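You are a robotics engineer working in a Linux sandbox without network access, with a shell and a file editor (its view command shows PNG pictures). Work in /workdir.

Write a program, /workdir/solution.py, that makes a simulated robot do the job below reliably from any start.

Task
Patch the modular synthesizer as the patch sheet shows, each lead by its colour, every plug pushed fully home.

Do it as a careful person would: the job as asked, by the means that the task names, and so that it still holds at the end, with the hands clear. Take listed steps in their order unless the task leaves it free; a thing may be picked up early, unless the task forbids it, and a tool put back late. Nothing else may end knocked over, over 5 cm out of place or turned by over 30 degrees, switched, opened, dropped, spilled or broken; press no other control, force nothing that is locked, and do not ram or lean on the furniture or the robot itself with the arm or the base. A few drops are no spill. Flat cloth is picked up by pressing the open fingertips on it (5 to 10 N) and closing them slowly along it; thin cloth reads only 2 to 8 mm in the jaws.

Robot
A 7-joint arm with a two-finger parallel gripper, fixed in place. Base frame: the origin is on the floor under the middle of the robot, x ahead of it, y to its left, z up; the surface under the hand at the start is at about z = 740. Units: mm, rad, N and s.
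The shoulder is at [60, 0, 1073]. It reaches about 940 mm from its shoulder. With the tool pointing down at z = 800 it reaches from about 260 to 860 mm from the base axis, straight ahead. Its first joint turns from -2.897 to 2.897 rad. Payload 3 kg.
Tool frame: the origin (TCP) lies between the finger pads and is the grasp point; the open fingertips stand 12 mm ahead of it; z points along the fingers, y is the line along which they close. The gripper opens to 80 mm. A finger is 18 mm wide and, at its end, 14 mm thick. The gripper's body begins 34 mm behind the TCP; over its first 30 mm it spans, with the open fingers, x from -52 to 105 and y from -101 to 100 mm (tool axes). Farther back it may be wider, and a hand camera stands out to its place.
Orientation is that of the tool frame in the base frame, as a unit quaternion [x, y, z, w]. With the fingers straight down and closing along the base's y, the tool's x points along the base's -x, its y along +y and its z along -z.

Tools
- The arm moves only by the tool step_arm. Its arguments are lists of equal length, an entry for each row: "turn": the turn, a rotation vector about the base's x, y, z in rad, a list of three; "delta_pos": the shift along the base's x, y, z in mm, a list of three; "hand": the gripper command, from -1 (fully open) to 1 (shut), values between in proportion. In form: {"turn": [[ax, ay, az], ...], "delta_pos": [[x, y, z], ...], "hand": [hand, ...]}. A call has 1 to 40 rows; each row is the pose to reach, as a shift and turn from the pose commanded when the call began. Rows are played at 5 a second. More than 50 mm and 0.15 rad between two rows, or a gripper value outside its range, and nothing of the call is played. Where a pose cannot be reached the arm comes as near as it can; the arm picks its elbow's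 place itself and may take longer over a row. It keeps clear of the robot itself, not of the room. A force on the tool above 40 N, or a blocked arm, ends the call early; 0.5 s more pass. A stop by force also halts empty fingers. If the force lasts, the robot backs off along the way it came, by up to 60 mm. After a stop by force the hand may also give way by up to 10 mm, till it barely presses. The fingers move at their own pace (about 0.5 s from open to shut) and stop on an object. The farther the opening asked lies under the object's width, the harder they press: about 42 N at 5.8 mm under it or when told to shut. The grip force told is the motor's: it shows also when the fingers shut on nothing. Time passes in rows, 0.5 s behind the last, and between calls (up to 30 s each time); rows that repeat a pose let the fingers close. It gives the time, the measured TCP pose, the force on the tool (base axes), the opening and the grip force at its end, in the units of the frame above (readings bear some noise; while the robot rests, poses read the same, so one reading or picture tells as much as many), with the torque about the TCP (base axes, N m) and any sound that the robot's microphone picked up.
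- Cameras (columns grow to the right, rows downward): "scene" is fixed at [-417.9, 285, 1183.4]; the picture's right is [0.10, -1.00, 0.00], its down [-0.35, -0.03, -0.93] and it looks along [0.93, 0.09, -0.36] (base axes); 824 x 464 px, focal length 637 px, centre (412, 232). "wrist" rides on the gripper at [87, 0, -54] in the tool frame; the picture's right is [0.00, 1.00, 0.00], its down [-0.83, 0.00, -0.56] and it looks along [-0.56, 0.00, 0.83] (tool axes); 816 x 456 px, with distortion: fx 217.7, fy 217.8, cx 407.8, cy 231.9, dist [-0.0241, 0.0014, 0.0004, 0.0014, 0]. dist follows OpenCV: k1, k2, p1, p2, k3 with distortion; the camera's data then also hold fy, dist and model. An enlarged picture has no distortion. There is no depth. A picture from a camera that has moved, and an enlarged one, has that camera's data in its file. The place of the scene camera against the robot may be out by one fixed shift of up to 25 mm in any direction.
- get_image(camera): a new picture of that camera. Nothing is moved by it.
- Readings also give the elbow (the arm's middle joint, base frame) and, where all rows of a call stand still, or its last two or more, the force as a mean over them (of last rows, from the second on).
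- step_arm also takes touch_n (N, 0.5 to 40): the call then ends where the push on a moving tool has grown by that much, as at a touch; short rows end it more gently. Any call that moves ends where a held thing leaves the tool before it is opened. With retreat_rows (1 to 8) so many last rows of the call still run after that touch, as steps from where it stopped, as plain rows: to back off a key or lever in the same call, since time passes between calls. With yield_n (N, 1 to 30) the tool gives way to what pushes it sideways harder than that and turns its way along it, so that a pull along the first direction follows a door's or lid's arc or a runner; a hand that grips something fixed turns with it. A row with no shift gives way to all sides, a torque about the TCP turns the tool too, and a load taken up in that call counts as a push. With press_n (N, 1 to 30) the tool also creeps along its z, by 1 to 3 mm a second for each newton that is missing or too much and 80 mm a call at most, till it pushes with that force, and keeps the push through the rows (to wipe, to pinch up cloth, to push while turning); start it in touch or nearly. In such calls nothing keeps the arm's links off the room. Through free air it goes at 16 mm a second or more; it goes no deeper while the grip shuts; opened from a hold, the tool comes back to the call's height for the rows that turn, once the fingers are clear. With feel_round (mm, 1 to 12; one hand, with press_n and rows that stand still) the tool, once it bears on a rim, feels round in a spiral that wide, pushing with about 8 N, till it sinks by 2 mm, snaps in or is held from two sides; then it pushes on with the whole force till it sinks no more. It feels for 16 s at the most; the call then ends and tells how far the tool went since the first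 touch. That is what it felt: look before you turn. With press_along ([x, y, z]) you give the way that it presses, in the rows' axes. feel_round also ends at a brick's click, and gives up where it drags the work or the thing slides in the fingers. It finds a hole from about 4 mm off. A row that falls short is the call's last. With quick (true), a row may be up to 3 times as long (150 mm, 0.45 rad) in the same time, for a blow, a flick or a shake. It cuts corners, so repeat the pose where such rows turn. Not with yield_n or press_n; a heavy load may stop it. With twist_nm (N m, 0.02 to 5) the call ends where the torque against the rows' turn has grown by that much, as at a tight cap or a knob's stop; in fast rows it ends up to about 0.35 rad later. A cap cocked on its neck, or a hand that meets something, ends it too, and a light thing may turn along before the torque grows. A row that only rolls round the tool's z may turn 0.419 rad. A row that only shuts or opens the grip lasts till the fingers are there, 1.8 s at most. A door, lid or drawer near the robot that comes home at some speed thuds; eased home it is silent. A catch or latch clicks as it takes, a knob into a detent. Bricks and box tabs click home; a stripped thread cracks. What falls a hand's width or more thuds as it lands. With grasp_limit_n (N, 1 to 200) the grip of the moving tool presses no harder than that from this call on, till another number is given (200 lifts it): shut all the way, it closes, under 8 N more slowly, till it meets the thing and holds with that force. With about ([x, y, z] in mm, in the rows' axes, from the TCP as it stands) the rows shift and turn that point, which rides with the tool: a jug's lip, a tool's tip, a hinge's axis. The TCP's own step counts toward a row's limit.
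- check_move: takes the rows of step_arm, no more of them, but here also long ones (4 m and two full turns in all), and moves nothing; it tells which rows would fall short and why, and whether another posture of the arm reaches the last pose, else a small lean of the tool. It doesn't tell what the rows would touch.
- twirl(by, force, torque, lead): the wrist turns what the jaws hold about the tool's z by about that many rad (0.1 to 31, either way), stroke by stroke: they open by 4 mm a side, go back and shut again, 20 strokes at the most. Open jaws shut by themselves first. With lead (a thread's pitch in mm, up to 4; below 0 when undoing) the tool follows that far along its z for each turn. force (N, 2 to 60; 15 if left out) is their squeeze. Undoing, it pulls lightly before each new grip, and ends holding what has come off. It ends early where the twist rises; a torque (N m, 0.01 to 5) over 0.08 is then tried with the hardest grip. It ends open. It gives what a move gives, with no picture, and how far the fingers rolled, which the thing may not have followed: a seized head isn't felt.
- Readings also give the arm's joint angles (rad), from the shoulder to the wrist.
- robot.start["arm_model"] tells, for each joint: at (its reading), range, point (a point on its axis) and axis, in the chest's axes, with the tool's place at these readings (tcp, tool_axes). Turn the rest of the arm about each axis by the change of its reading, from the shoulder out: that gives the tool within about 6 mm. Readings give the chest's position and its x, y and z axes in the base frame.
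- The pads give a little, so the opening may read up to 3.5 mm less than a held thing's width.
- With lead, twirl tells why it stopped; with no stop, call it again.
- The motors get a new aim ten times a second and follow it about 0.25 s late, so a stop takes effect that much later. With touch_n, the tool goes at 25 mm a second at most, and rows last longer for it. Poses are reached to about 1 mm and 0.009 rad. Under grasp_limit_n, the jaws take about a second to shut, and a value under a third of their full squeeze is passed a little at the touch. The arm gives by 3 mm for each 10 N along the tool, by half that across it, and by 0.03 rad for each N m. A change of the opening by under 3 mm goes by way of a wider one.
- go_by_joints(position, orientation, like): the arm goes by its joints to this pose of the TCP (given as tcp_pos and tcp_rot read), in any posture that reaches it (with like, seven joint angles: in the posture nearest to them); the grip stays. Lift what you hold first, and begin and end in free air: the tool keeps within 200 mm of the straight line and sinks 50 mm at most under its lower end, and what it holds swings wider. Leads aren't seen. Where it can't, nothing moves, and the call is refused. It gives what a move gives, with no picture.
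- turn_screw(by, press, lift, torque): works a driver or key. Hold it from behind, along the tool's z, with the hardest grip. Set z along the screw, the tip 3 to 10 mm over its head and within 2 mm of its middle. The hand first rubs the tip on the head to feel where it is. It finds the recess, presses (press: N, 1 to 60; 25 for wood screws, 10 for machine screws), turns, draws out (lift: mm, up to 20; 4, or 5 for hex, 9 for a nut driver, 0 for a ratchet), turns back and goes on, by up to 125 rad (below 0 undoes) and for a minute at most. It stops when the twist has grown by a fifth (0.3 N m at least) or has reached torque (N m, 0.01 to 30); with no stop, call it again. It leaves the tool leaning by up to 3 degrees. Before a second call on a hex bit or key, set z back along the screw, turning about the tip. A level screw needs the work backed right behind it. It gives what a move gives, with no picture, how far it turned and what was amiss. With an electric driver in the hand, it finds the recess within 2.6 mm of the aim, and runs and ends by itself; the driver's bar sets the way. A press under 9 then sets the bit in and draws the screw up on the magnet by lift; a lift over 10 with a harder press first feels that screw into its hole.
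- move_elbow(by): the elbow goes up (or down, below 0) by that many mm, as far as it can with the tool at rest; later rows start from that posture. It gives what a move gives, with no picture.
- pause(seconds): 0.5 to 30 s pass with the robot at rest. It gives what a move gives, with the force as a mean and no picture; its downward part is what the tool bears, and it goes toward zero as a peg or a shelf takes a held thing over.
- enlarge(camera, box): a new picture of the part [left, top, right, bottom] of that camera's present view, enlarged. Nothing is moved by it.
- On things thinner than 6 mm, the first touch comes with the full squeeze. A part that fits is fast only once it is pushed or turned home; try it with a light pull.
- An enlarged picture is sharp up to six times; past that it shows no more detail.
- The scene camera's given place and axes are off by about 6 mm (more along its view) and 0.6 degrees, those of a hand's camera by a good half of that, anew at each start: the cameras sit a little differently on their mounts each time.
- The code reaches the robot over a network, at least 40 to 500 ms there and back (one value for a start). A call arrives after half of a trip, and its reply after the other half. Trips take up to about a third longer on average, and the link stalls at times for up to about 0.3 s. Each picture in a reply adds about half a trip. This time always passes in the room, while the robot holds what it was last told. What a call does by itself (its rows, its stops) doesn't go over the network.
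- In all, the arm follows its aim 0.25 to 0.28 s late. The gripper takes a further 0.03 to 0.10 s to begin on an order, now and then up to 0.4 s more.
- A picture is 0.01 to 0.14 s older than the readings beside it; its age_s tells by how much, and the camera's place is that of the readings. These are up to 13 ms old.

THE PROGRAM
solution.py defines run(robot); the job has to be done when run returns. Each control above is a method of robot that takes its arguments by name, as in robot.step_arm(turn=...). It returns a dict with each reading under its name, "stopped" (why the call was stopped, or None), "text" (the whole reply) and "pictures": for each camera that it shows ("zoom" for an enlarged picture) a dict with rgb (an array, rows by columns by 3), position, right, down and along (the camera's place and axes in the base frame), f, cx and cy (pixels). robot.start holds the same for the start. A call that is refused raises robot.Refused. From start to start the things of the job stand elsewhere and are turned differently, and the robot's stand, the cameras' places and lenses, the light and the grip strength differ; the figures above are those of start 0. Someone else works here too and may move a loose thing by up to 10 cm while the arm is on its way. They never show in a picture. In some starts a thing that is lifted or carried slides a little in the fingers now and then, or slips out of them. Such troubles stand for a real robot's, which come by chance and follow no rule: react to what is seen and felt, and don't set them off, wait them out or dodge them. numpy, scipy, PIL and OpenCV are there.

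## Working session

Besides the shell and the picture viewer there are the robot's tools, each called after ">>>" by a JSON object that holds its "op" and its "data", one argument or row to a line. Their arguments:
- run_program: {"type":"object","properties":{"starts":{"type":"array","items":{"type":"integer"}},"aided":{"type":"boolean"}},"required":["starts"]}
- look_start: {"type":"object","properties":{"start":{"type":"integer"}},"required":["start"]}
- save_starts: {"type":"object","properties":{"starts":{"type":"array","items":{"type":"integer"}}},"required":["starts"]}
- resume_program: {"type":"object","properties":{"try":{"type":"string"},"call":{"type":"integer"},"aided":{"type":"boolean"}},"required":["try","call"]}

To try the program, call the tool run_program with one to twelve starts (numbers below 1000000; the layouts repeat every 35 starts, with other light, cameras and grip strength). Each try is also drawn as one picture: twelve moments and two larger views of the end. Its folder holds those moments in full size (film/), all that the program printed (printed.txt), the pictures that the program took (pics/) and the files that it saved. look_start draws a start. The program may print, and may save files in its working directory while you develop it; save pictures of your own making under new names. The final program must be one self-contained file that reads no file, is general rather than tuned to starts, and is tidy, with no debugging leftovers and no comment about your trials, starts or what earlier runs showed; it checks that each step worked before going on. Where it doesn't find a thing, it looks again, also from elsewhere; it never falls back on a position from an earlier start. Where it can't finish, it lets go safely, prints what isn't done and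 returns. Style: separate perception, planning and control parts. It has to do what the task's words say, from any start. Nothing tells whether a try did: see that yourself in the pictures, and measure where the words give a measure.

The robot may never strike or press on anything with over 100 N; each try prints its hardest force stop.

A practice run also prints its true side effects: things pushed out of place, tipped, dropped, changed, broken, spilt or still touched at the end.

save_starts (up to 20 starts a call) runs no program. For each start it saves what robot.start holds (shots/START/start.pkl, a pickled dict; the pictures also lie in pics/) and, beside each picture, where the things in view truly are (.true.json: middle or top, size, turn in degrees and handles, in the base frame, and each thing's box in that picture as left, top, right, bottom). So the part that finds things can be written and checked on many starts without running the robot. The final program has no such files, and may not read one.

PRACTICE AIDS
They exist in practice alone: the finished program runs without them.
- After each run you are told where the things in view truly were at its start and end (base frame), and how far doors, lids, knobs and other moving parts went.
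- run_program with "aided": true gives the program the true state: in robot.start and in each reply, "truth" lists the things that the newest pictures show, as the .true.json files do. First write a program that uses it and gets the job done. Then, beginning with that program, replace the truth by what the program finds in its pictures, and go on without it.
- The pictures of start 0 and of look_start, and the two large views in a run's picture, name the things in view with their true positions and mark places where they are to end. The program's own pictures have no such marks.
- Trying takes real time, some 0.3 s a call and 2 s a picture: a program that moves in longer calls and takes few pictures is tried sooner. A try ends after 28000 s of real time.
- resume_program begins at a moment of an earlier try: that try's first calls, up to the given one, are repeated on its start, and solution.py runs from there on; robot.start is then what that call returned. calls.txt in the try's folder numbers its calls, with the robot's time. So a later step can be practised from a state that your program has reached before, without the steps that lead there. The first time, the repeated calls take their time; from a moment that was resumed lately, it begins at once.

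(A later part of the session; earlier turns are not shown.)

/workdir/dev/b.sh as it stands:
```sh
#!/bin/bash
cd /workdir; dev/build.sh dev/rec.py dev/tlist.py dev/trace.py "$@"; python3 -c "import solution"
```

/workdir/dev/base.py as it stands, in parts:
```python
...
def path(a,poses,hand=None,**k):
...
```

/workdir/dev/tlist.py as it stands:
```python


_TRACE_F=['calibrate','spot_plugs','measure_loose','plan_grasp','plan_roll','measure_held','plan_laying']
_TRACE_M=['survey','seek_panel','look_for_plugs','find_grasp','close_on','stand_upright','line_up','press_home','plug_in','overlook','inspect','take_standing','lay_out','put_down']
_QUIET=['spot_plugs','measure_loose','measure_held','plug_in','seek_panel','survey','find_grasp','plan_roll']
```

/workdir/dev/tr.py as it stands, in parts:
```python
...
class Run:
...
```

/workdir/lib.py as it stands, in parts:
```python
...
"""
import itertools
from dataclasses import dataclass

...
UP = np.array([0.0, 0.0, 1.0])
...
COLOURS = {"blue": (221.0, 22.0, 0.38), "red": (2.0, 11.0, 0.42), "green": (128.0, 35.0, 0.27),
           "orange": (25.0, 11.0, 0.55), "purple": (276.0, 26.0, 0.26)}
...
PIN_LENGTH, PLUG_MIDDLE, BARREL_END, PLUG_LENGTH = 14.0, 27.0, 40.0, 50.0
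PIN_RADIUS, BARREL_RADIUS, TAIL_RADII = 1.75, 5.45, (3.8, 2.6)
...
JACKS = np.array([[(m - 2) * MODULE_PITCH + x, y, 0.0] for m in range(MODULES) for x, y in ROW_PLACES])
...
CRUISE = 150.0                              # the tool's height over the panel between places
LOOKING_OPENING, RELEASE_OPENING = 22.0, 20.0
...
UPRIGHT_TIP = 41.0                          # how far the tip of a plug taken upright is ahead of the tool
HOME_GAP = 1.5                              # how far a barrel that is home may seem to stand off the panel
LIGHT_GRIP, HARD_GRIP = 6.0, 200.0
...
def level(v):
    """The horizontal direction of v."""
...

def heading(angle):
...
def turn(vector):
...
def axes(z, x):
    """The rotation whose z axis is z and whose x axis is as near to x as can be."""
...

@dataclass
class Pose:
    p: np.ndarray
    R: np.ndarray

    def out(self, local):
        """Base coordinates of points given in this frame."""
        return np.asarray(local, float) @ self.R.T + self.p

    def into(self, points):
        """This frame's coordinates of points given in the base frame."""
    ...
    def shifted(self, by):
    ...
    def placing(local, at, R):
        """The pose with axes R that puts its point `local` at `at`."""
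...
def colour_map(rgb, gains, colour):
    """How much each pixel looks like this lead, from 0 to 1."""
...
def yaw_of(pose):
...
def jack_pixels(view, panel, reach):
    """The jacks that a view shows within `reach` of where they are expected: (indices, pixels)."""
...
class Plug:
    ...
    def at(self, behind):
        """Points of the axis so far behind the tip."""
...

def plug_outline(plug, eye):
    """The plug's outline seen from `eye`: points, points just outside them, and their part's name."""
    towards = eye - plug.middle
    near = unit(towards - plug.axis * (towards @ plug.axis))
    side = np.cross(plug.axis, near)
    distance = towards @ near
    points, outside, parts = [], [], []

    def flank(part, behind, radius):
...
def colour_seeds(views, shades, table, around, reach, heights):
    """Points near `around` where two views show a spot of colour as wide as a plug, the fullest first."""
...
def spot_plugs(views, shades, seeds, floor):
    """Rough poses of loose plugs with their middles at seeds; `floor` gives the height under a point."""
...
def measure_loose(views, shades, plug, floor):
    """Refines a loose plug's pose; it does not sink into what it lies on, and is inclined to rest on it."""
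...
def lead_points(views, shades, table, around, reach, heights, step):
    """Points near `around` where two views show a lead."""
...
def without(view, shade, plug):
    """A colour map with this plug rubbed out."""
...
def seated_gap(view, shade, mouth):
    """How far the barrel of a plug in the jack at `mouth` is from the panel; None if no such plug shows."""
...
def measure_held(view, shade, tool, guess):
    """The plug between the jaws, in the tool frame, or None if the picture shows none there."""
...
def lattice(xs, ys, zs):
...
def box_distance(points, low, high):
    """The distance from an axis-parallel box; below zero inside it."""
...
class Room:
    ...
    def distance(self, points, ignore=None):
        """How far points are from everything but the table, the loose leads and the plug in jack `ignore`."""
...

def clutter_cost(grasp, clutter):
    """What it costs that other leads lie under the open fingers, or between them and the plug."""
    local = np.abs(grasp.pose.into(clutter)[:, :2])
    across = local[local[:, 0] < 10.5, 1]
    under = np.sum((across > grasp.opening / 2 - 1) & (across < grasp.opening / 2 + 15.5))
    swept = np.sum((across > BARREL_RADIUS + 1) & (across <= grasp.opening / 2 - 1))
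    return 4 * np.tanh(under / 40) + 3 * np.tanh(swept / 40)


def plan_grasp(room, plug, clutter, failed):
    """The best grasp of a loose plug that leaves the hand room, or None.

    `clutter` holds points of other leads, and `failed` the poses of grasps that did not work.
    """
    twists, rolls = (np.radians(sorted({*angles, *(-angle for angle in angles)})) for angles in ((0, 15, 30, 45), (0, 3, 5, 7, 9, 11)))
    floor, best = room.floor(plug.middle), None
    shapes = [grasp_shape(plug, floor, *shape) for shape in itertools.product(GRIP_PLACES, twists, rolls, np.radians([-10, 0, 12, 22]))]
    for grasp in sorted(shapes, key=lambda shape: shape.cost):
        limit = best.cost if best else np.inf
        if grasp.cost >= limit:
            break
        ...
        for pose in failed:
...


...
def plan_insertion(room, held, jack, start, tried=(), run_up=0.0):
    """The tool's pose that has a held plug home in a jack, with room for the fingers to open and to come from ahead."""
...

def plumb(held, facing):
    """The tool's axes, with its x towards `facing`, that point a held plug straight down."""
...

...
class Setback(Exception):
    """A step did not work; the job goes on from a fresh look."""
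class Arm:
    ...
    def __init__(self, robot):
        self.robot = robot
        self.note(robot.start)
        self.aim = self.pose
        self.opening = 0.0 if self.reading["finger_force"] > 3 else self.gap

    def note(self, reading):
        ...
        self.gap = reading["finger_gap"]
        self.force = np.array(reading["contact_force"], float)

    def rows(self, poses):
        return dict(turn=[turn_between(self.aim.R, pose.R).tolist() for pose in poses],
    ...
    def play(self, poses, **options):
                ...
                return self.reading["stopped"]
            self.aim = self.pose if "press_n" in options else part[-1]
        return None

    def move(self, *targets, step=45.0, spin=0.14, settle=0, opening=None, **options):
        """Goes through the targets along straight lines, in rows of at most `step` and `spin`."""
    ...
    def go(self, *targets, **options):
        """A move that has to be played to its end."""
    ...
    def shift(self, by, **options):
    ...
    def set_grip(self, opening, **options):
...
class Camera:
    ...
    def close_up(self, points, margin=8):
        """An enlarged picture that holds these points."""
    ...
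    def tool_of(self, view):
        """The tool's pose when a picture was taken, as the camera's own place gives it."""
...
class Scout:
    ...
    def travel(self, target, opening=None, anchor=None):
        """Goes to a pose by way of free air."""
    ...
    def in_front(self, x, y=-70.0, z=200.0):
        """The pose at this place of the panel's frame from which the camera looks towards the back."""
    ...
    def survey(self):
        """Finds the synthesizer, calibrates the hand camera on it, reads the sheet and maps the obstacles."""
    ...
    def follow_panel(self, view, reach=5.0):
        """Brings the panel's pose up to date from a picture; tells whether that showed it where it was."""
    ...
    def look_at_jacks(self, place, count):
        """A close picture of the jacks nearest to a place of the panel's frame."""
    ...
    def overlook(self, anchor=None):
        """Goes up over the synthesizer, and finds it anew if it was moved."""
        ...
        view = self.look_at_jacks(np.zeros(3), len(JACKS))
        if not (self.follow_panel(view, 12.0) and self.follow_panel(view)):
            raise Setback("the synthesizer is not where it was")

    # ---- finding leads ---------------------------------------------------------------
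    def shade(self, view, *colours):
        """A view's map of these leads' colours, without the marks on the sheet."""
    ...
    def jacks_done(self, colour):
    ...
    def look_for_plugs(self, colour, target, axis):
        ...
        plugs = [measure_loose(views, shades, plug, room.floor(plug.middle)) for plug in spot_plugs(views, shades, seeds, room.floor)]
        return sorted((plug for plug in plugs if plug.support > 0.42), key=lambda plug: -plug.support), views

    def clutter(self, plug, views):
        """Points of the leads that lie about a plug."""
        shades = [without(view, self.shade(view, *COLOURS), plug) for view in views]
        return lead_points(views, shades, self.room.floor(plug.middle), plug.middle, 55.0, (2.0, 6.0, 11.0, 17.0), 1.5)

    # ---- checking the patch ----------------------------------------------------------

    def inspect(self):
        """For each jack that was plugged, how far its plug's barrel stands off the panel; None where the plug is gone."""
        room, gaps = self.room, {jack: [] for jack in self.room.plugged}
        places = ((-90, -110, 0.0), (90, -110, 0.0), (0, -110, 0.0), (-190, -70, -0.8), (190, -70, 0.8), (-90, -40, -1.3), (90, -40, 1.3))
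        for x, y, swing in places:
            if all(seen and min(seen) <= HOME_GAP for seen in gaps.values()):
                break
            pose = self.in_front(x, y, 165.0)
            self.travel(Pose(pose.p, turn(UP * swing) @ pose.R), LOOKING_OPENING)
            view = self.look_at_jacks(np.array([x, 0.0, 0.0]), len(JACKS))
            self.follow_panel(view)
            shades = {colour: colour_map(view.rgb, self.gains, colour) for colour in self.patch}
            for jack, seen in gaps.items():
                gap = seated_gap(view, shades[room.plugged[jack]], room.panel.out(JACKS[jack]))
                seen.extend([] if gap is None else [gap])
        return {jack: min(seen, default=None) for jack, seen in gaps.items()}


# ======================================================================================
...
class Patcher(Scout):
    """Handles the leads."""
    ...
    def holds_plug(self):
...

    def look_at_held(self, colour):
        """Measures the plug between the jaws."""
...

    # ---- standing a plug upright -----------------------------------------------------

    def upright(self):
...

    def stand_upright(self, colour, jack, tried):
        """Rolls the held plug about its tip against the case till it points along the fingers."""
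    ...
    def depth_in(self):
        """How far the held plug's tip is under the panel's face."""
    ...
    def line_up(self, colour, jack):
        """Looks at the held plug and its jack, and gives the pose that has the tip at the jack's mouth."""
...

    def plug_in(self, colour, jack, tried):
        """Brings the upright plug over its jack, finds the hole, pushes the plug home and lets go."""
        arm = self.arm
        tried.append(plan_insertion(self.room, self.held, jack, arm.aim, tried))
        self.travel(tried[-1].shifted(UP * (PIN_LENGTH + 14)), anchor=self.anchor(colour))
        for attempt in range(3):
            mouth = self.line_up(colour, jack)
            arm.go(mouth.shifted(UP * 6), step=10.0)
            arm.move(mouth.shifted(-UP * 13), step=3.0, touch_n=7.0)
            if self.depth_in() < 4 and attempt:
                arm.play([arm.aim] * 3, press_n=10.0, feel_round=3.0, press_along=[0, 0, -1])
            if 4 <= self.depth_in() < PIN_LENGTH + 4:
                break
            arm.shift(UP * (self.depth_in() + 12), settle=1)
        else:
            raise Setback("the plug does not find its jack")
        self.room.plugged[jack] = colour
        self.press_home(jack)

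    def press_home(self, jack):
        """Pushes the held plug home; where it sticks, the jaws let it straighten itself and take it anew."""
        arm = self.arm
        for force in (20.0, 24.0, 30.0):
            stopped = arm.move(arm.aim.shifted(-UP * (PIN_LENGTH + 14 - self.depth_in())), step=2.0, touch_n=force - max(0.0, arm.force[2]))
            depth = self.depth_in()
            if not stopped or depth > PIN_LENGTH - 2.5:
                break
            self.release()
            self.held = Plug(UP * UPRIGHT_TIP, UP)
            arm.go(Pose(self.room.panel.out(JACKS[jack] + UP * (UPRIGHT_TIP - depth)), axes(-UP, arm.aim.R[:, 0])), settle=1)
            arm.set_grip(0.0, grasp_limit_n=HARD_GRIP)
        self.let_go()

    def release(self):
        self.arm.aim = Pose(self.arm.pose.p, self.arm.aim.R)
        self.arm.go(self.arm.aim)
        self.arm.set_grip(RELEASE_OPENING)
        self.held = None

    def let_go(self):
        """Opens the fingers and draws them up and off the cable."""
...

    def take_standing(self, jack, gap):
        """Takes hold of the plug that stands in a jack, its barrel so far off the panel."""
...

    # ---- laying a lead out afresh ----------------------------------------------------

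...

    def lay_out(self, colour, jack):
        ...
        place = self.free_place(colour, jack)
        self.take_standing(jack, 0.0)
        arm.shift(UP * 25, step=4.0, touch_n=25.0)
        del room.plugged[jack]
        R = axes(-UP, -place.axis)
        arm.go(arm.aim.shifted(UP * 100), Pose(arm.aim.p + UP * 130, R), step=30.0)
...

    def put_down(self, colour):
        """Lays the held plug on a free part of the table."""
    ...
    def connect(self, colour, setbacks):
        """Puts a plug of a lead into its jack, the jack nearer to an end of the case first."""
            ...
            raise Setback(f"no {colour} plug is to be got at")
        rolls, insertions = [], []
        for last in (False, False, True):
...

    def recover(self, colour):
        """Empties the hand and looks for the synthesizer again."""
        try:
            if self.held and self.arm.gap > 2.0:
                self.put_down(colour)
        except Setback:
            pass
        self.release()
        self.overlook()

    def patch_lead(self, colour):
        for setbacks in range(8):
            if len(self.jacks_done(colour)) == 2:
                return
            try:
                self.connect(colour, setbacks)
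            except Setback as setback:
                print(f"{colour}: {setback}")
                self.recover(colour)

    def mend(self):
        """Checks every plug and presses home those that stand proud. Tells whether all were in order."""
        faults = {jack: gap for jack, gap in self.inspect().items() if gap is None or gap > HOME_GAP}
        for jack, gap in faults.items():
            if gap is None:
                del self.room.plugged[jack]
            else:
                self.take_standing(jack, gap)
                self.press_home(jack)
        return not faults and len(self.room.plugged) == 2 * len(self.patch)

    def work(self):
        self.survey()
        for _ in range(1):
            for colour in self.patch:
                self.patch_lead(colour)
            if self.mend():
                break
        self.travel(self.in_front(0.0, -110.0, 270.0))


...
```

```bash
cd /workdir && cat > dev/sub.py <<'E'
def sub(path,a,b):
    s=open(path).read(); assert s.count(a)==1,(path,a[:60],s.count(a)); open(path,'w').write(s.replace(a,b))
def between(path,a,b,new):
    """replaces from the start of a up to (not including) b"""
    s=open(path).read(); assert s.count(a)==1,(path,a[:60],s.count(a)); i=s.index(a); j=s.index(b,i) if b else len(s)
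    open(path,'w').write(s[:i]+new+s[j:])
E
python3 - <<'E'
import sys; sys.path.insert(0,'dev')
from sub import *
# ---- arm
sub('src/p_arm.py','''        self.robot = robot
        self.note(robot.start)
''','''        self.robot = robot
        self.snapped = False                # whether a plug was heard to snap home since this was last cleared
        self.note(robot.start)
''')
sub('src/p_arm.py','''        self.force = np.array(reading["contact_force"], float)
''','''        self.force = np.array(reading["contact_force"], float)
        self.snapped |= "snap" in str(reading.get("heard"))
''')
sub('src/p_arm.py','''            self.aim = self.pose if "press_n" in options else part[-1]
''','''            if "out of reach" in self.reading["text"]:
                self.aim = self.pose
                return "a pose is out of reach"
            self.aim = part[-1]
''')
# ---- planner
between('src/l_grasp.py','def clutter_cost(','def plan_grasp(','''def clutter_cost(grasp, clutter):
    """What it costs that other leads lie under the open fingers, or between them and the plug."""
    inner = grasp.opening / 2
    local = np.abs(grasp.pose.into(clutter.points)[:, :2])
    across = local[local[:, 0] < 10.5, 1]
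    under = np.sum((across > inner - 1) & (across < inner + 15.5))
    swept = np.sum((across > BARREL_RADIUS + 1) & (across <= inner - 1))
    behind = np.linspace(0.0, PLUG_LENGTH, 26)
    radii = np.select([behind < PIN_LENGTH, behind <= BARREL_END], [PIN_RADIUS, BARREL_RADIUS], TAIL_RADII[0])
    free = min((np.min(box_distance(grasp.pose.into(plug.at(behind)), [-9, -inner - 14, -99], [9, inner + 14, 99]) - radii)
                for plug in clutter.plugs), default=np.inf)
    return 3 * np.tanh(under / 40) + 3 * np.tanh(swept / 40) + 5 * np.clip((2.0 - free) / 3, 0, 1)


''')
sub('src/l_grasp.py','''    """The best grasp of a loose plug that leaves the hand room, or None.

    `clutter` holds points of other leads, and `failed` the poses of grasps that did not work.
    """
''','''    """The best grasp of a loose plug that leaves the hand room, or None. `failed` holds poses that did not work."""
''')
sub('src/l_grasp.py','''def plumb(held, facing):''','''def plan_peck(misses):
    """Where a hole most likely is, given where the tip met the panel instead.

    All are offsets from its supposed mouth, with x towards the camera and z up. A tip that meets
    the panel late is nearer to the camera than it seemed, by about as much.
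    """
    spots = lattice(np.arange(-5.0, 5.1, 0.25), np.arange(-3.0, 3.1, 0.25), (0.0,))
    late = np.clip(-max(miss[2] for miss in misses) - 0.3, -2.0, 3.0) if misses else 0.0
    odds = (1 + ((spots[:, 0] + late) / 2.0) ** 2 + (spots[:, 1] / 1.3) ** 2) ** -2
    for miss in misses:
        odds *= 1 - 0.9 * np.exp(-(np.linalg.norm((spots - miss)[:, :2], axis=1) / 1.3) ** 3)
    nearness = np.exp(-np.sum((spots[:, None] - spots) ** 2, axis=-1) / 1.2 ** 2)
    return spots[np.argmax(nearness @ odds)]


def plumb(held, facing):''')
sub('src/d_plug.py','''def plug_outline(plug, eye):''','''@dataclass
class Clutter:
    """What lies about a plug: points of leads, and other plugs."""
    points: np.ndarray
    plugs: list


def plug_outline(plug, eye):''')
# ---- job
J='src/q_job.py'
between(J,'    def clutter(self, plug, views):','    # ---- checking the patch','''    def clutter(self, plug, views):
        """What lies about a loose plug in its pictures."""
        shades, floor = [without(view, self.shade(view, *COLOURS), plug) for view in views], self.room.floor(plug.middle)
        seeds = colour_seeds(views, shades, floor, plug.middle, 65.0, (5.5, 10.0))[:400]
        others = [measure_loose(views, shades, other, floor) for other in spot_plugs(views, shades, seeds, self.room.floor)]
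        return Clutter(lead_points(views, shades, floor, plug.middle, 55.0, (2.0, 6.0, 11.0, 17.0), 1.5),
                       [other for other in others if other.support > 0.3])

''')
sub(J,'''        return sorted((plug for plug in plugs if plug.support > 0.42), key=lambda plug: -plug.support), views
''','''        plugs = [plug for plug in plugs if plug.support > 0.42 and room.distance(plug.at(np.linspace(16, 40, 7))).min() > 0]
        return sorted(plugs, key=lambda plug: -plug.support), views
''')
between(J,'    def inspect(self):','\n\n# =====','''    def inspect(self):
        """The plugged jacks that are not in order, with how far the barrel stands off the panel; None where the jack is empty."""
        room, gaps, empty = self.room, {jack: [] for jack in self.room.plugged}, set()
        places = ((-90, -110, 0.0), (90, -110, 0.0), (0, -110, 0.0), (-190, -70, -0.8), (190, -70, 0.8), (-90, -40, -1.3), (90, -40, 1.3))
        for x, y, swing in places:
            if all(seen and min(seen) <= HOME_GAP for seen in gaps.values()):
                break
            pose = self.in_front(x, y, 165.0)
            self.travel(Pose(pose.p, turn(UP * swing) @ pose.R), LOOKING_OPENING)
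            view = self.look_at_jacks(np.array([x, 0.0, 0.0]), len(JACKS))
            self.follow_panel(view)
            empty.update(jack_pixels(view, room.panel, 2.0)[0].tolist())
            shades = {colour: colour_map(view.rgb, self.gains, colour) for colour in self.patch}
            for jack, seen in gaps.items():
                gap = seated_gap(view, shades[room.plugged[jack]], room.panel.out(JACKS[jack]))
                seen.extend([] if gap is None else [gap])
        return {jack: min(seen, default=None) for jack, seen in gaps.items() if (min(seen) > HOME_GAP if seen else jack in empty)}
''')
sub('src/a_geom.py','HOME_GAP = 1.5 ','HOME_GAP = 2.5 ')
between(J,'    def look_at_held(self, colour):','    # ---- standing a plug','''    def look_at_held(self, colour, among_leads=False):
        """Measures the plug between the jaws. Among leads, a picture that shows much less of it than the last is passed over."""
        if not self.holds_plug():
            raise Setback(f"the {colour} plug has slipped from the jaws")
        around = self.held.at(np.array([-6.0, 58.0]))[:, None] + lattice((-9, 9), (-12, 12), (0,))
        view = self.camera.close_up(self.arm.pose.out(around))
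        held = measure_held(view, colour_map(view.rgb, self.gains, colour), self.camera.tool_of(view), self.held)
        if held and (not among_leads or held.support > 0.8 * self.held.support):
            self.held = held
        elif not among_leads:
            raise Setback(f"no {colour} plug shows between the jaws")

''')
sub(J,'''            self.follow_panel(view)
        self.look_at_held(colour)
''','''            self.follow_panel(view)
        self.look_at_held(colour, among_leads=True)
''')
between(J,'    def plug_in(self, colour, jack, tried):','    def let_go(self):','''    def plug_in(self, colour, jack, tried):
        """Brings the upright plug over its jack, finds the hole, pushes the plug home and lets go."""
        arm, anchor = self.arm, self.anchor(colour)
        home = plan_insertion(self.room, self.held, jack, arm.aim, tried)
        tried.append(home)
        self.travel(Pose(np.r_[home.p[:2], self.room.panel.p[2] + CRUISE], home.R), anchor=anchor)
        self.look_at_held(colour)
        if not self.upright():
            raise Setback("the plug is not upright in the jaws")
        above = self.room.panel.out(JACKS[jack] + UP * 14)
        arm.go(Pose.placing(self.held.tip, above, plumb(self.held, level(home.R[:, 0]))), step=25.0, settle=1)
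        for attempt in range(3):
            mouth = self.line_up(colour, jack)
            if attempt:
                self.sweep_round(mouth, 7.0 + 4 * attempt)
            if self.find_hole(mouth) and self.press_home():
                self.room.plugged[jack] = colour
                return self.let_go()
            arm.shift(UP * (self.depth_in() + 14), step=5.0, settle=1)
        raise Setback("the plug does not go into its jack")

    def sweep_round(self, mouth, radius):
        """Leads the held plug's tip round a jack, just over the panel, to push off any cable that lies across it."""
        arm = self.arm
        ring = [radius * heading(angle) for angle in yaw_of(mouth) + np.linspace(0, 2.5 * np.pi, 16)]
        arm.go(mouth.shifted(ring[0] + UP * 6), step=10.0)
        arm.move(mouth.shifted(ring[0] - UP * 3), step=1.5, touch_n=2.5)
        low = UP * (arm.pose.p[2] + 1.5 - mouth.p[2])
        arm.move(*(mouth.shifted(offset + low) for offset in ring[:1] + ring), step=10.0, touch_n=6.0)

    def find_hole(self, mouth):
        """Tries the held plug at and about a jack's supposed mouth; tells whether its pin went in."""
        arm, misses = self.arm, []
        frame = Pose(mouth.out(self.held.tip), axes(UP, mouth.R[:, 0]))
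        arm.snapped = False
        for _ in range(5):
            aim = mouth.shifted(frame.R @ plan_peck(misses))
            arm.go(Pose(np.r_[arm.aim.p[:2], max(arm.aim.p[2], aim.p[2] + 4)], arm.aim.R), aim.shifted(UP * 4), step=10.0, settle=2)
            drift = (arm.pose.out(self.held.tip) - aim.out(self.held.tip)) * [1, 1, 0]
            aim = aim.shifted(-0.6 * drift * (1.0 < np.linalg.norm(drift) < 4.0))
            arm.move(aim.shifted(UP * 2), aim.shifted(-UP * 13), step=3.0, touch_n=12.0)
            if self.depth_in() > 4.5:
                return True
            misses.append(frame.into(arm.pose.out(self.held.tip)))
        return False

    def press_home(self):
        """Pushes the held plug on and tells whether it snapped home. Where it sticks, a lighter grip lets it straighten."""
        arm = self.arm
        for force in (20.0, 28.0):
            arm.move(arm.aim.shifted(-UP * (PIN_LENGTH + 13 - self.depth_in())), step=2.0, touch_n=force - np.clip(arm.force[2], 0, 10))
            if arm.snapped:
                arm.go(Pose(arm.pose.p - UP * 2.5, arm.aim.R))
                return True
            if force == 20.0:
                arm.set_grip(0.0, grasp_limit_n=LIGHT_GRIP)
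                arm.set_grip(0.0, grasp_limit_n=HARD_GRIP)
        return False

    def release(self):
        self.arm.set_grip(RELEASE_OPENING)
        self.held = None

''')
between(J,'    def take_standing(self, jack, gap):','    # ---- laying a lead','''    def unplug(self, jack, gap=0.0):
        """Takes hold of the plug that stands in a jack, its barrel so far off the panel, and pulls it out."""
        arm, room, held, tried = self.arm, self.room, Plug(UP * UPRIGHT_TIP, UP), []
        for _ in range(3):
            tried.append(plan_insertion(room, held, jack, arm.aim, tried, 22.0))
            ahead = tried[-1].R[:, 0]
            self.travel(tried[-1].shifted(UP * (gap + 55) + ahead * 22), RELEASE_OPENING)
            view = self.look_at_jacks(JACKS[jack], 4)
            self.follow_panel(view)
            place = room.panel.out(JACKS[jack] + UP * (gap + UPRIGHT_TIP - PIN_LENGTH)) + arm.pose.p - self.camera.tool_of(view).p
            pose = Pose(place, tried[-1].R)
            if not arm.move(pose.shifted(UP * 4 + ahead * 22), pose, step=5.0, touch_n=6.0, settle=1):
                arm.set_grip(0.0, grasp_limit_n=HARD_GRIP)
                self.held = held
                if self.holds_plug() and not arm.move(pose.shifted(UP * 25), step=4.0, touch_n=25.0) and self.holds_plug():
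                    del room.plugged[jack]
                    return
            self.let_go()
        raise Setback("a plug cannot be pulled from its jack")

''')
sub(J,'''        self.take_standing(jack, 0.0)
        arm.shift(UP * 25, step=4.0, touch_n=25.0)
        del room.plugged[jack]
''','''        self.unplug(jack)
''')
between(J,'        rolls, insertions = [], []','    def recover(','''        self.install(colour, jack)

    def install(self, colour, jack):
        """Gets the held plug into a jack."""
        rolls, insertions = [], []
        for last in (False, False, False, True):
            try:
                if not self.upright():
                    self.stand_upright(colour, jack, rolls)
                return self.plug_in(colour, jack, insertions)
            except Setback:
                if last or not self.holds_plug():
                    raise

''')
between(J,'    def recover(self, colour):',None,'''    def recover(self, colour):
        """Empties the hand and looks for the synthesizer again."""
        if self.held and self.arm.gap > 2.0:
            with contextlib.suppress(Setback):
                self.put_down(colour)
        with contextlib.suppress(Setback):
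            self.release()
            self.overlook()

    @contextlib.contextmanager
    def recovering(self, colour):
        """Turns a setback with a lead into a fresh start with an empty hand."""
        try:
            yield
        except Setback as setback:
            print(f"{colour} lead: {setback}")
            self.recover(colour)

    def patch_lead(self, colour):
        for attempt in range(8):
            if len(self.jacks_done(colour)) < 2:
                with self.recovering(colour):
                    self.connect(colour, attempt)

    def mend(self, faults):
        """Sets anew the plugs that stand proud, and strikes off those that have come out."""
        for jack, gap in faults.items():
            colour = self.room.plugged[jack]
            if gap is None:
                del self.room.plugged[jack]
                continue
            with self.recovering(colour):
                self.unplug(jack, gap)
                self.install(colour, jack)

    def work(self):
        """Does the job, and gives the colours of the leads that are not in order."""
        self.survey()
        faults = {}
        for _ in range(4):
            self.mend(faults)
            for colour in self.patch:
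                self.patch_lead(colour)
            faults = self.inspect()
            undone = [colour for colour, jacks in self.patch.items() if len(self.jacks_done(colour)) < 2 or faults.keys() & jacks]
            if not undone:
                break
        return undone

    def withdraw(self):
        """Takes the open hand up and clear of the work."""
        with contextlib.suppress(Setback):
            if self.room:
                self.travel(self.in_front(0.0, -110.0, 270.0), RELEASE_OPENING)


def run(robot):
    patcher = Patcher(robot)
    try:
        undone = patcher.work()
        print(f"Not done: these leads are not fully plugged in: {', '.join(undone)}." if undone else "The patch is done.")
    except Setback as setback:
        print(f"Not done: {setback}.")
    patcher.withdraw()
''')
sub('src/a_geom.py','import itertools\n','import contextlib\nimport itertools\n')
s=open('dev/tlist.py').read().replace("'take_standing'","'unplug','find_hole','sweep_round','look_at_held'").replace("_QUIET=[","_QUIET=['look_at_held','press_home',"); open('dev/tlist.py','w').write(s)
E
dev/b.sh; python3 - <<'E'
import sys; sys.path.insert(0,'/workdir')
from lib import *
import time
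for z in (-0.3,-2.0):
    m=[]; t=time.time()
    for k in range(7):
        p=plan_peck(m); m.append(p+[0,0,z])
    print(np.array(m)[:,:2].tolist(),time.time()-t)
E
```

```text
[[0.0, 0.0], [-1.25, 0.0], [1.25, 0.0], [0.0, -1.25], [0.0, 1.25], [-2.5, 0.0], [2.5, 0.0]] 0.17743873596191406
[[0.0, 0.0], [-2.0, 0.0], [-3.0, 0.0], [-1.25, 0.75], [-1.25, -1.25], [-4.0, 0.0], [1.25, 0.0]] 0.15883851051330566
```

```bash
cd /workdir && cat > dev/off.py <<'E'
from tr import *
class Replay:
    class Refused(Exception): pass
    def __init__(s,r): s.r=r; s.i=0; s.start=s.get(0)
    def get(s,i):
        o=dict(s.r.L[i][2]); o['pictures']={c:{**p,'rgb':cv2.imdecode(p['rgb'],1)} for c,p in (o.get('pictures') or {}).items()}; return o
    def __getattr__(s,name):
        def f(**k):
            s.i+=1; assert s.r.L[s.i][0]==name,(s.i,name); return s.get(s.i)
        return f
def offline(name):
    r=Run(name); J=lib.Patcher(Replay(r)); J.survey(); return r,J
def at(r,J,i):
    """state as of log index i"""
    t=[t for t in r.T if t['n1']<=i+1 and t['panel']][-1]; J.room.panel=t['panel']; J.room.plugged=dict(t['plugged']); J.arm.aim=r.pose(max(j for j in range(i+1) if 'tcp_pos' in r.L[j][2]))
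def G(g): return None if g is None else f"c{g.cost:.1f} o{g.opening:.0f} roll{np.degrees(g.pose.R[2,1]):.0f} pitch{np.degrees(g.pose.R[2,0]):.0f} tip{f(g.held.tip)}"
E
cat > dev/t_cl.py <<'E'
from off import *
import time
for name in sys.argv[1:]:
  r,J=offline(name); P=J.room.panel
  for t in r.T:
    if t['name']=='look_for_plugs' and t['res']!='EXC':
        at(r,J,t['n1']-1); plugs,vs=t['res']; views=[r.view(v[1]) for v in vs]
        for p in plugs:
            t0=time.time(); c=J.clutter(p,views); t1=time.time(); g=lib.plan_grasp(J.room,p,c,[])
            print(t['n1']-1,t['args'][0],f(P.into(p.middle),0),'room %.1f'%J.room.distance(p.at(np.linspace(16,40,7))).min(),'others',[(f(P.into(o.middle),0),round(o.support,2)) for o in c.plugs],G(g),'t %.1f %.1f'%(t1-t0,time.time()-t1))
E
python3 dev/t_cl.py 013_start8 013_start0
```

```text
25 blue (-286,75,-47) room 40.0 others [('(-331,67,-47)', 0.82)] c1.1 o37 roll3 pitch0 tip(34.3,0.0,9.1) t 0.3 0.1
25 blue (-331,67,-47) room 40.0 others [('(-286,75,-47)', 0.84)] c2.8 o48 roll3 pitch-10 tip(32.4,0.0,5.9) t 0.3 0.2
62 blue (-322,-61,-47) room 40.0 others [('(-298,-64,-47)', 0.84), ('(-255,-82,-47)', 0.87)] c4.4 o48 roll0 pitch12 tip(18.3,0.0,12.2) t 0.4 0.1
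75 blue (-322,-61,-47) room 40.0 others [('(-255,-82,-47)', 0.85), ('(-299,-65,-47)', 0.85), ('(-280,-3,-47)', 0.35)] c4.4 o48 roll0 pitch12 tip(18.3,0.0,12.2) t 0.5 0.1
106 red (-285,-79,-47) room 40.0 others [('(-255,-82,-47)', 0.87)] c4.6 o48 roll0 pitch12 tip(18.3,0.0,12.2) t 0.3 0.1
106 red (-255,-82,-47) room 40.0 others [('(-285,-79,-47)', 0.88)] c3.8 o48 roll0 pitch0 tip(34.7,0.0,6.6) t 0.3 0.1
121 red (-285,-79,-47) room 40.0 others [('(-254,-82,-47)', 0.84)] c5.1 o48 roll0 pitch21 tip(15.3,0.0,15.9) t 0.3 0.1
121 red (-254,-82,-47) room 40.0 others [('(-285,-79,-47)', 0.85)] c2.8 o48 roll0 pitch0 tip(34.7,0.0,6.6) t 0.3 0.1
134 red (-284,-79,-47) room 40.0 others [('(-254,-82,-47)', 0.84)] c5.1 o48 roll0 pitch21 tip(15.3,0.0,15.9) t 0.3 0.1
134 red (-254,-82,-47) room 40.0 others [('(-284,-79,-47)', 0.85)] c2.8 o48 roll0 pitch0 tip(34.7,0.0,6.6) t 0.3 0.1
177 red (-75,-45,6) room -4.5 others [] c1.2 o22 roll0 pitch0 tip(37.2,0.0,7.3) t 0.1 0.1
190 red (-75,-44,5) room -5.0 others [] c1.2 o22 roll0 pitch0 tip(37.5,0.0,6.6) t 0.1 0.1
216 green (-86,-126,-47) room 40.0 others [] c2.3 o26 roll9 pitch0 tip(33.2,0.0,9.5) t 0.1 0.2
220 green (297,-153,-46) room 40.0 others [] c0.0 o22 roll0 pitch0 tip(37.4,0.0,6.7) t 0.1 0.1
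252 green (-55,-124,-47) room 40.0 others [] c1.9 o19 roll-9 pitch0 tip(34.8,0.0,10.3) t 0.1 0.1
278 orange (256,-53,-46) room 40.0 others [('(211,-42,-46)', 0.8), ('(345,-59,-46)', 0.69)] c0.7 o19 roll9 pitch0 tip(35.0,0.0,10.5) t 0.4 0.1
278 orange (211,-42,-46) room 30.2 others [('(256,-53,-46)', 0.84)] c2.7 o19 roll11 pitch0 tip(34.3,0.0,10.5) t 0.3 0.3
314 orange (185,-34,-45) room 5.7 others [] None t 0.1 0.6
348 orange (266,-123,-47) room 40.0 others [] c0.0 o22 roll0 pitch0 tip(37.5,0.0,6.6) t 0.1 0.1
374 purple (345,-59,-47) room 40.0 others [('(390,-47,-47)', 0.55)] c0.0 o22 roll0 pitch0 tip(37.5,0.0,6.6) t 0.3 0.1
374 purple (390,-47,-47) room 40.0 others [('(345,-59,-47)', 0.58)] c1.0 o37 roll0 pitch12 tip(31.4,0.0,15.0) t 0.3 0.1
411 purple (346,-51,-47) room 40.0 others [] c0.0 o22 roll0 pitch0 tip(37.5,0.0,6.6) t 0.1 0.1
25 blue (-281,-178,-47) room 40.0 others [('(-236,-170,-47)', 0.85)] c0.0 o22 roll0 pitch0 tip(37.5,0.0,6.6) t 0.3 0.1
25 blue (-236,-170,-47) room 40.0 others [('(-281,-178,-47)', 0.86)] c0.0 o22 roll0 pitch0 tip(37.5,0.0,6.6) t 0.2 0.1
57 blue (-226,-55,-47) room 40.0 others [] c2.2 o19 roll-9 pitch0 tip(34.8,0.0,10.2) t 0.1 0.2
89 red (-253,40,-47) room 40.0 others [('(-299,32,-47)', 0.85)] c0.8 o37 roll-3 pitch0 tip(34.7,0.0,7.3) t 0.3 0.1
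89 red (-299,32,-47) room 40.0 others [('(-253,40,-47)', 0.85)] c1.9 o48 roll3 pitch0 tip(33.0,0.0,10.2) t 0.3 0.2
127 red (-237,-13,-46) room 40.0 others [] c2.0 o19 roll11 pitch0 tip(34.3,0.0,11.5) t 0.1 0.1
127 red (-73,-42,14) room -4.7 others [] c0.2 o29 roll0 pitch0 tip(29.9,0.0,20.3) t 0.3 0.1
153 green (-119,-174,-47) room 40.0 others [] c0.4 o22 roll5 pitch0 tip(36.2,0.0,8.7) t 0.1 0.1
185 green (-110,-81,-46) room 9.7 others [] None t 0.1 0.4
185 green (-115,-15,22) room -5.4 others [] c0.2 o29 roll0 pitch0 tip(24.1,0.0,29.0) t 0.3 0.1
220 green (-236,-138,-47) room 40.0 others [] c0.2 o29 roll0 pitch0 tip(36.5,0.0,6.6) t 0.1 0.1
252 orange (210,-19,-47) room 29.1 others [('(256,-13,-47)', 0.77)] c3.7 o19 roll11 pitch0 tip(27.5,0.0,11.0) t 0.3 0.3
252 orange (256,-13,-47) room 40.0 others [('(210,-19,-47)', 0.8)] c1.1 o19 roll9 pitch0 tip(34.8,0.0,10.2) t 0.3 0.1
289 orange (192,-21,-44) room 10.5 others [] None t 0.1 0.6
318 orange (299,16,-47) room 40.0 others [('(297,59,-47)', 0.71)] c1.9 o48 roll3 pitch0 tip(33.0,0.0,10.2) t 0.3 0.1
350 purple (297,59,-47) room 40.0 others [('(336,83,-47)', 0.6)] c0.0 o22 roll0 pitch0 tip(37.5,0.0,6.6) t 0.3 0.1
350 purple (336,83,-47) room 40.0 others [('(297,59,-47)', 0.6)] c0.0 o22 roll0 pitch0 tip(37.5,0.0,6.6) t 0.2 0.1
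387 purple (281,16,-47) room 40.0 others [] c0.0 o22 roll0 pitch0 tip(37.5,0.0,6.5) t 0.1 0.1
```

```bash
cd /workdir; ls; ls src dev; wc -l src/*.py; cat dev/b.sh dev/build.sh
```

```text
dev
lib.py
pics
runs
shots
solution.py
src
start0
v
dev:
b.sh
base.py
build.sh
cal10.pkl
cal13.pkl
cal19.pkl
cal20.pkl
cal23.pkl
cal30.pkl
cal33.pkl
cal4.pkl
cal8.pkl
cal9.pkl
calb10.pkl
calb11.pkl
calb19.pkl
calb20.pkl
calb27.pkl
calb30.pkl
calb33.pkl
calb8.pkl
calls.py
e1.py
e2.py
e3.py
e4.py
e5.py
e6.py
e7.py
off.py
rec.py
rough.json
sheet10.pkl
sheet13.pkl
sheet19.pkl
sheet20.pkl
sheet23.pkl
sheet30.pkl
sheet33.pkl
sheet4.pkl
sheet8.pkl
sheet9.pkl
sub.py
sv.py
t_cal.py
t_cal2.py
t_cal3.py
t_chk.py
t_cl.py
t_cm.py
t_col.py
t_grasp.py
t_h2.py
t_h3.py
t_h4.py
t_h5.py
t_h6.py
t_held.py
t_ins.py
t_ins2.py
t_map.py
t_mv.py
t_p.py
t_panel.py
t_pics.py
t_plan.py
t_room.py
t_shape.py
t_sheet.py
t_sheet0.py
t_show.py
t_spot.py
t_view.py
t_view2.py
t_wall.py
t_z.py
tlist.py
tr.py
trace.py
truth.py
util.py
x_land.py

src:
a_geom.py
b_view.py
c_panel.py
c_sheet.py
d_plug.py
e_room.py
k_room.py
l_grasp.py
p_arm.py
p_eye.py
q_job.py
  157 src/a_geom.py
   92 src/b_view.py
  131 src/c_panel.py
   47 src/c_sheet.py
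  291 src/d_plug.py
   55 src/e_room.py
  144 src/k_room.py
  164 src/l_grasp.py
   76 src/p_arm.py
   28 src/p_eye.py
  576 src/q_job.py
 1761 total
#!/bin/bash
cd /workdir; dev/build.sh dev/rec.py dev/tlist.py dev/trace.py "$@"; python3 -c "import solution"
#!/bin/bash
# usage: build.sh [extra files...]
cd /workdir; cat src/*.py > lib.py; cat lib.py "$@" > solution.py
```

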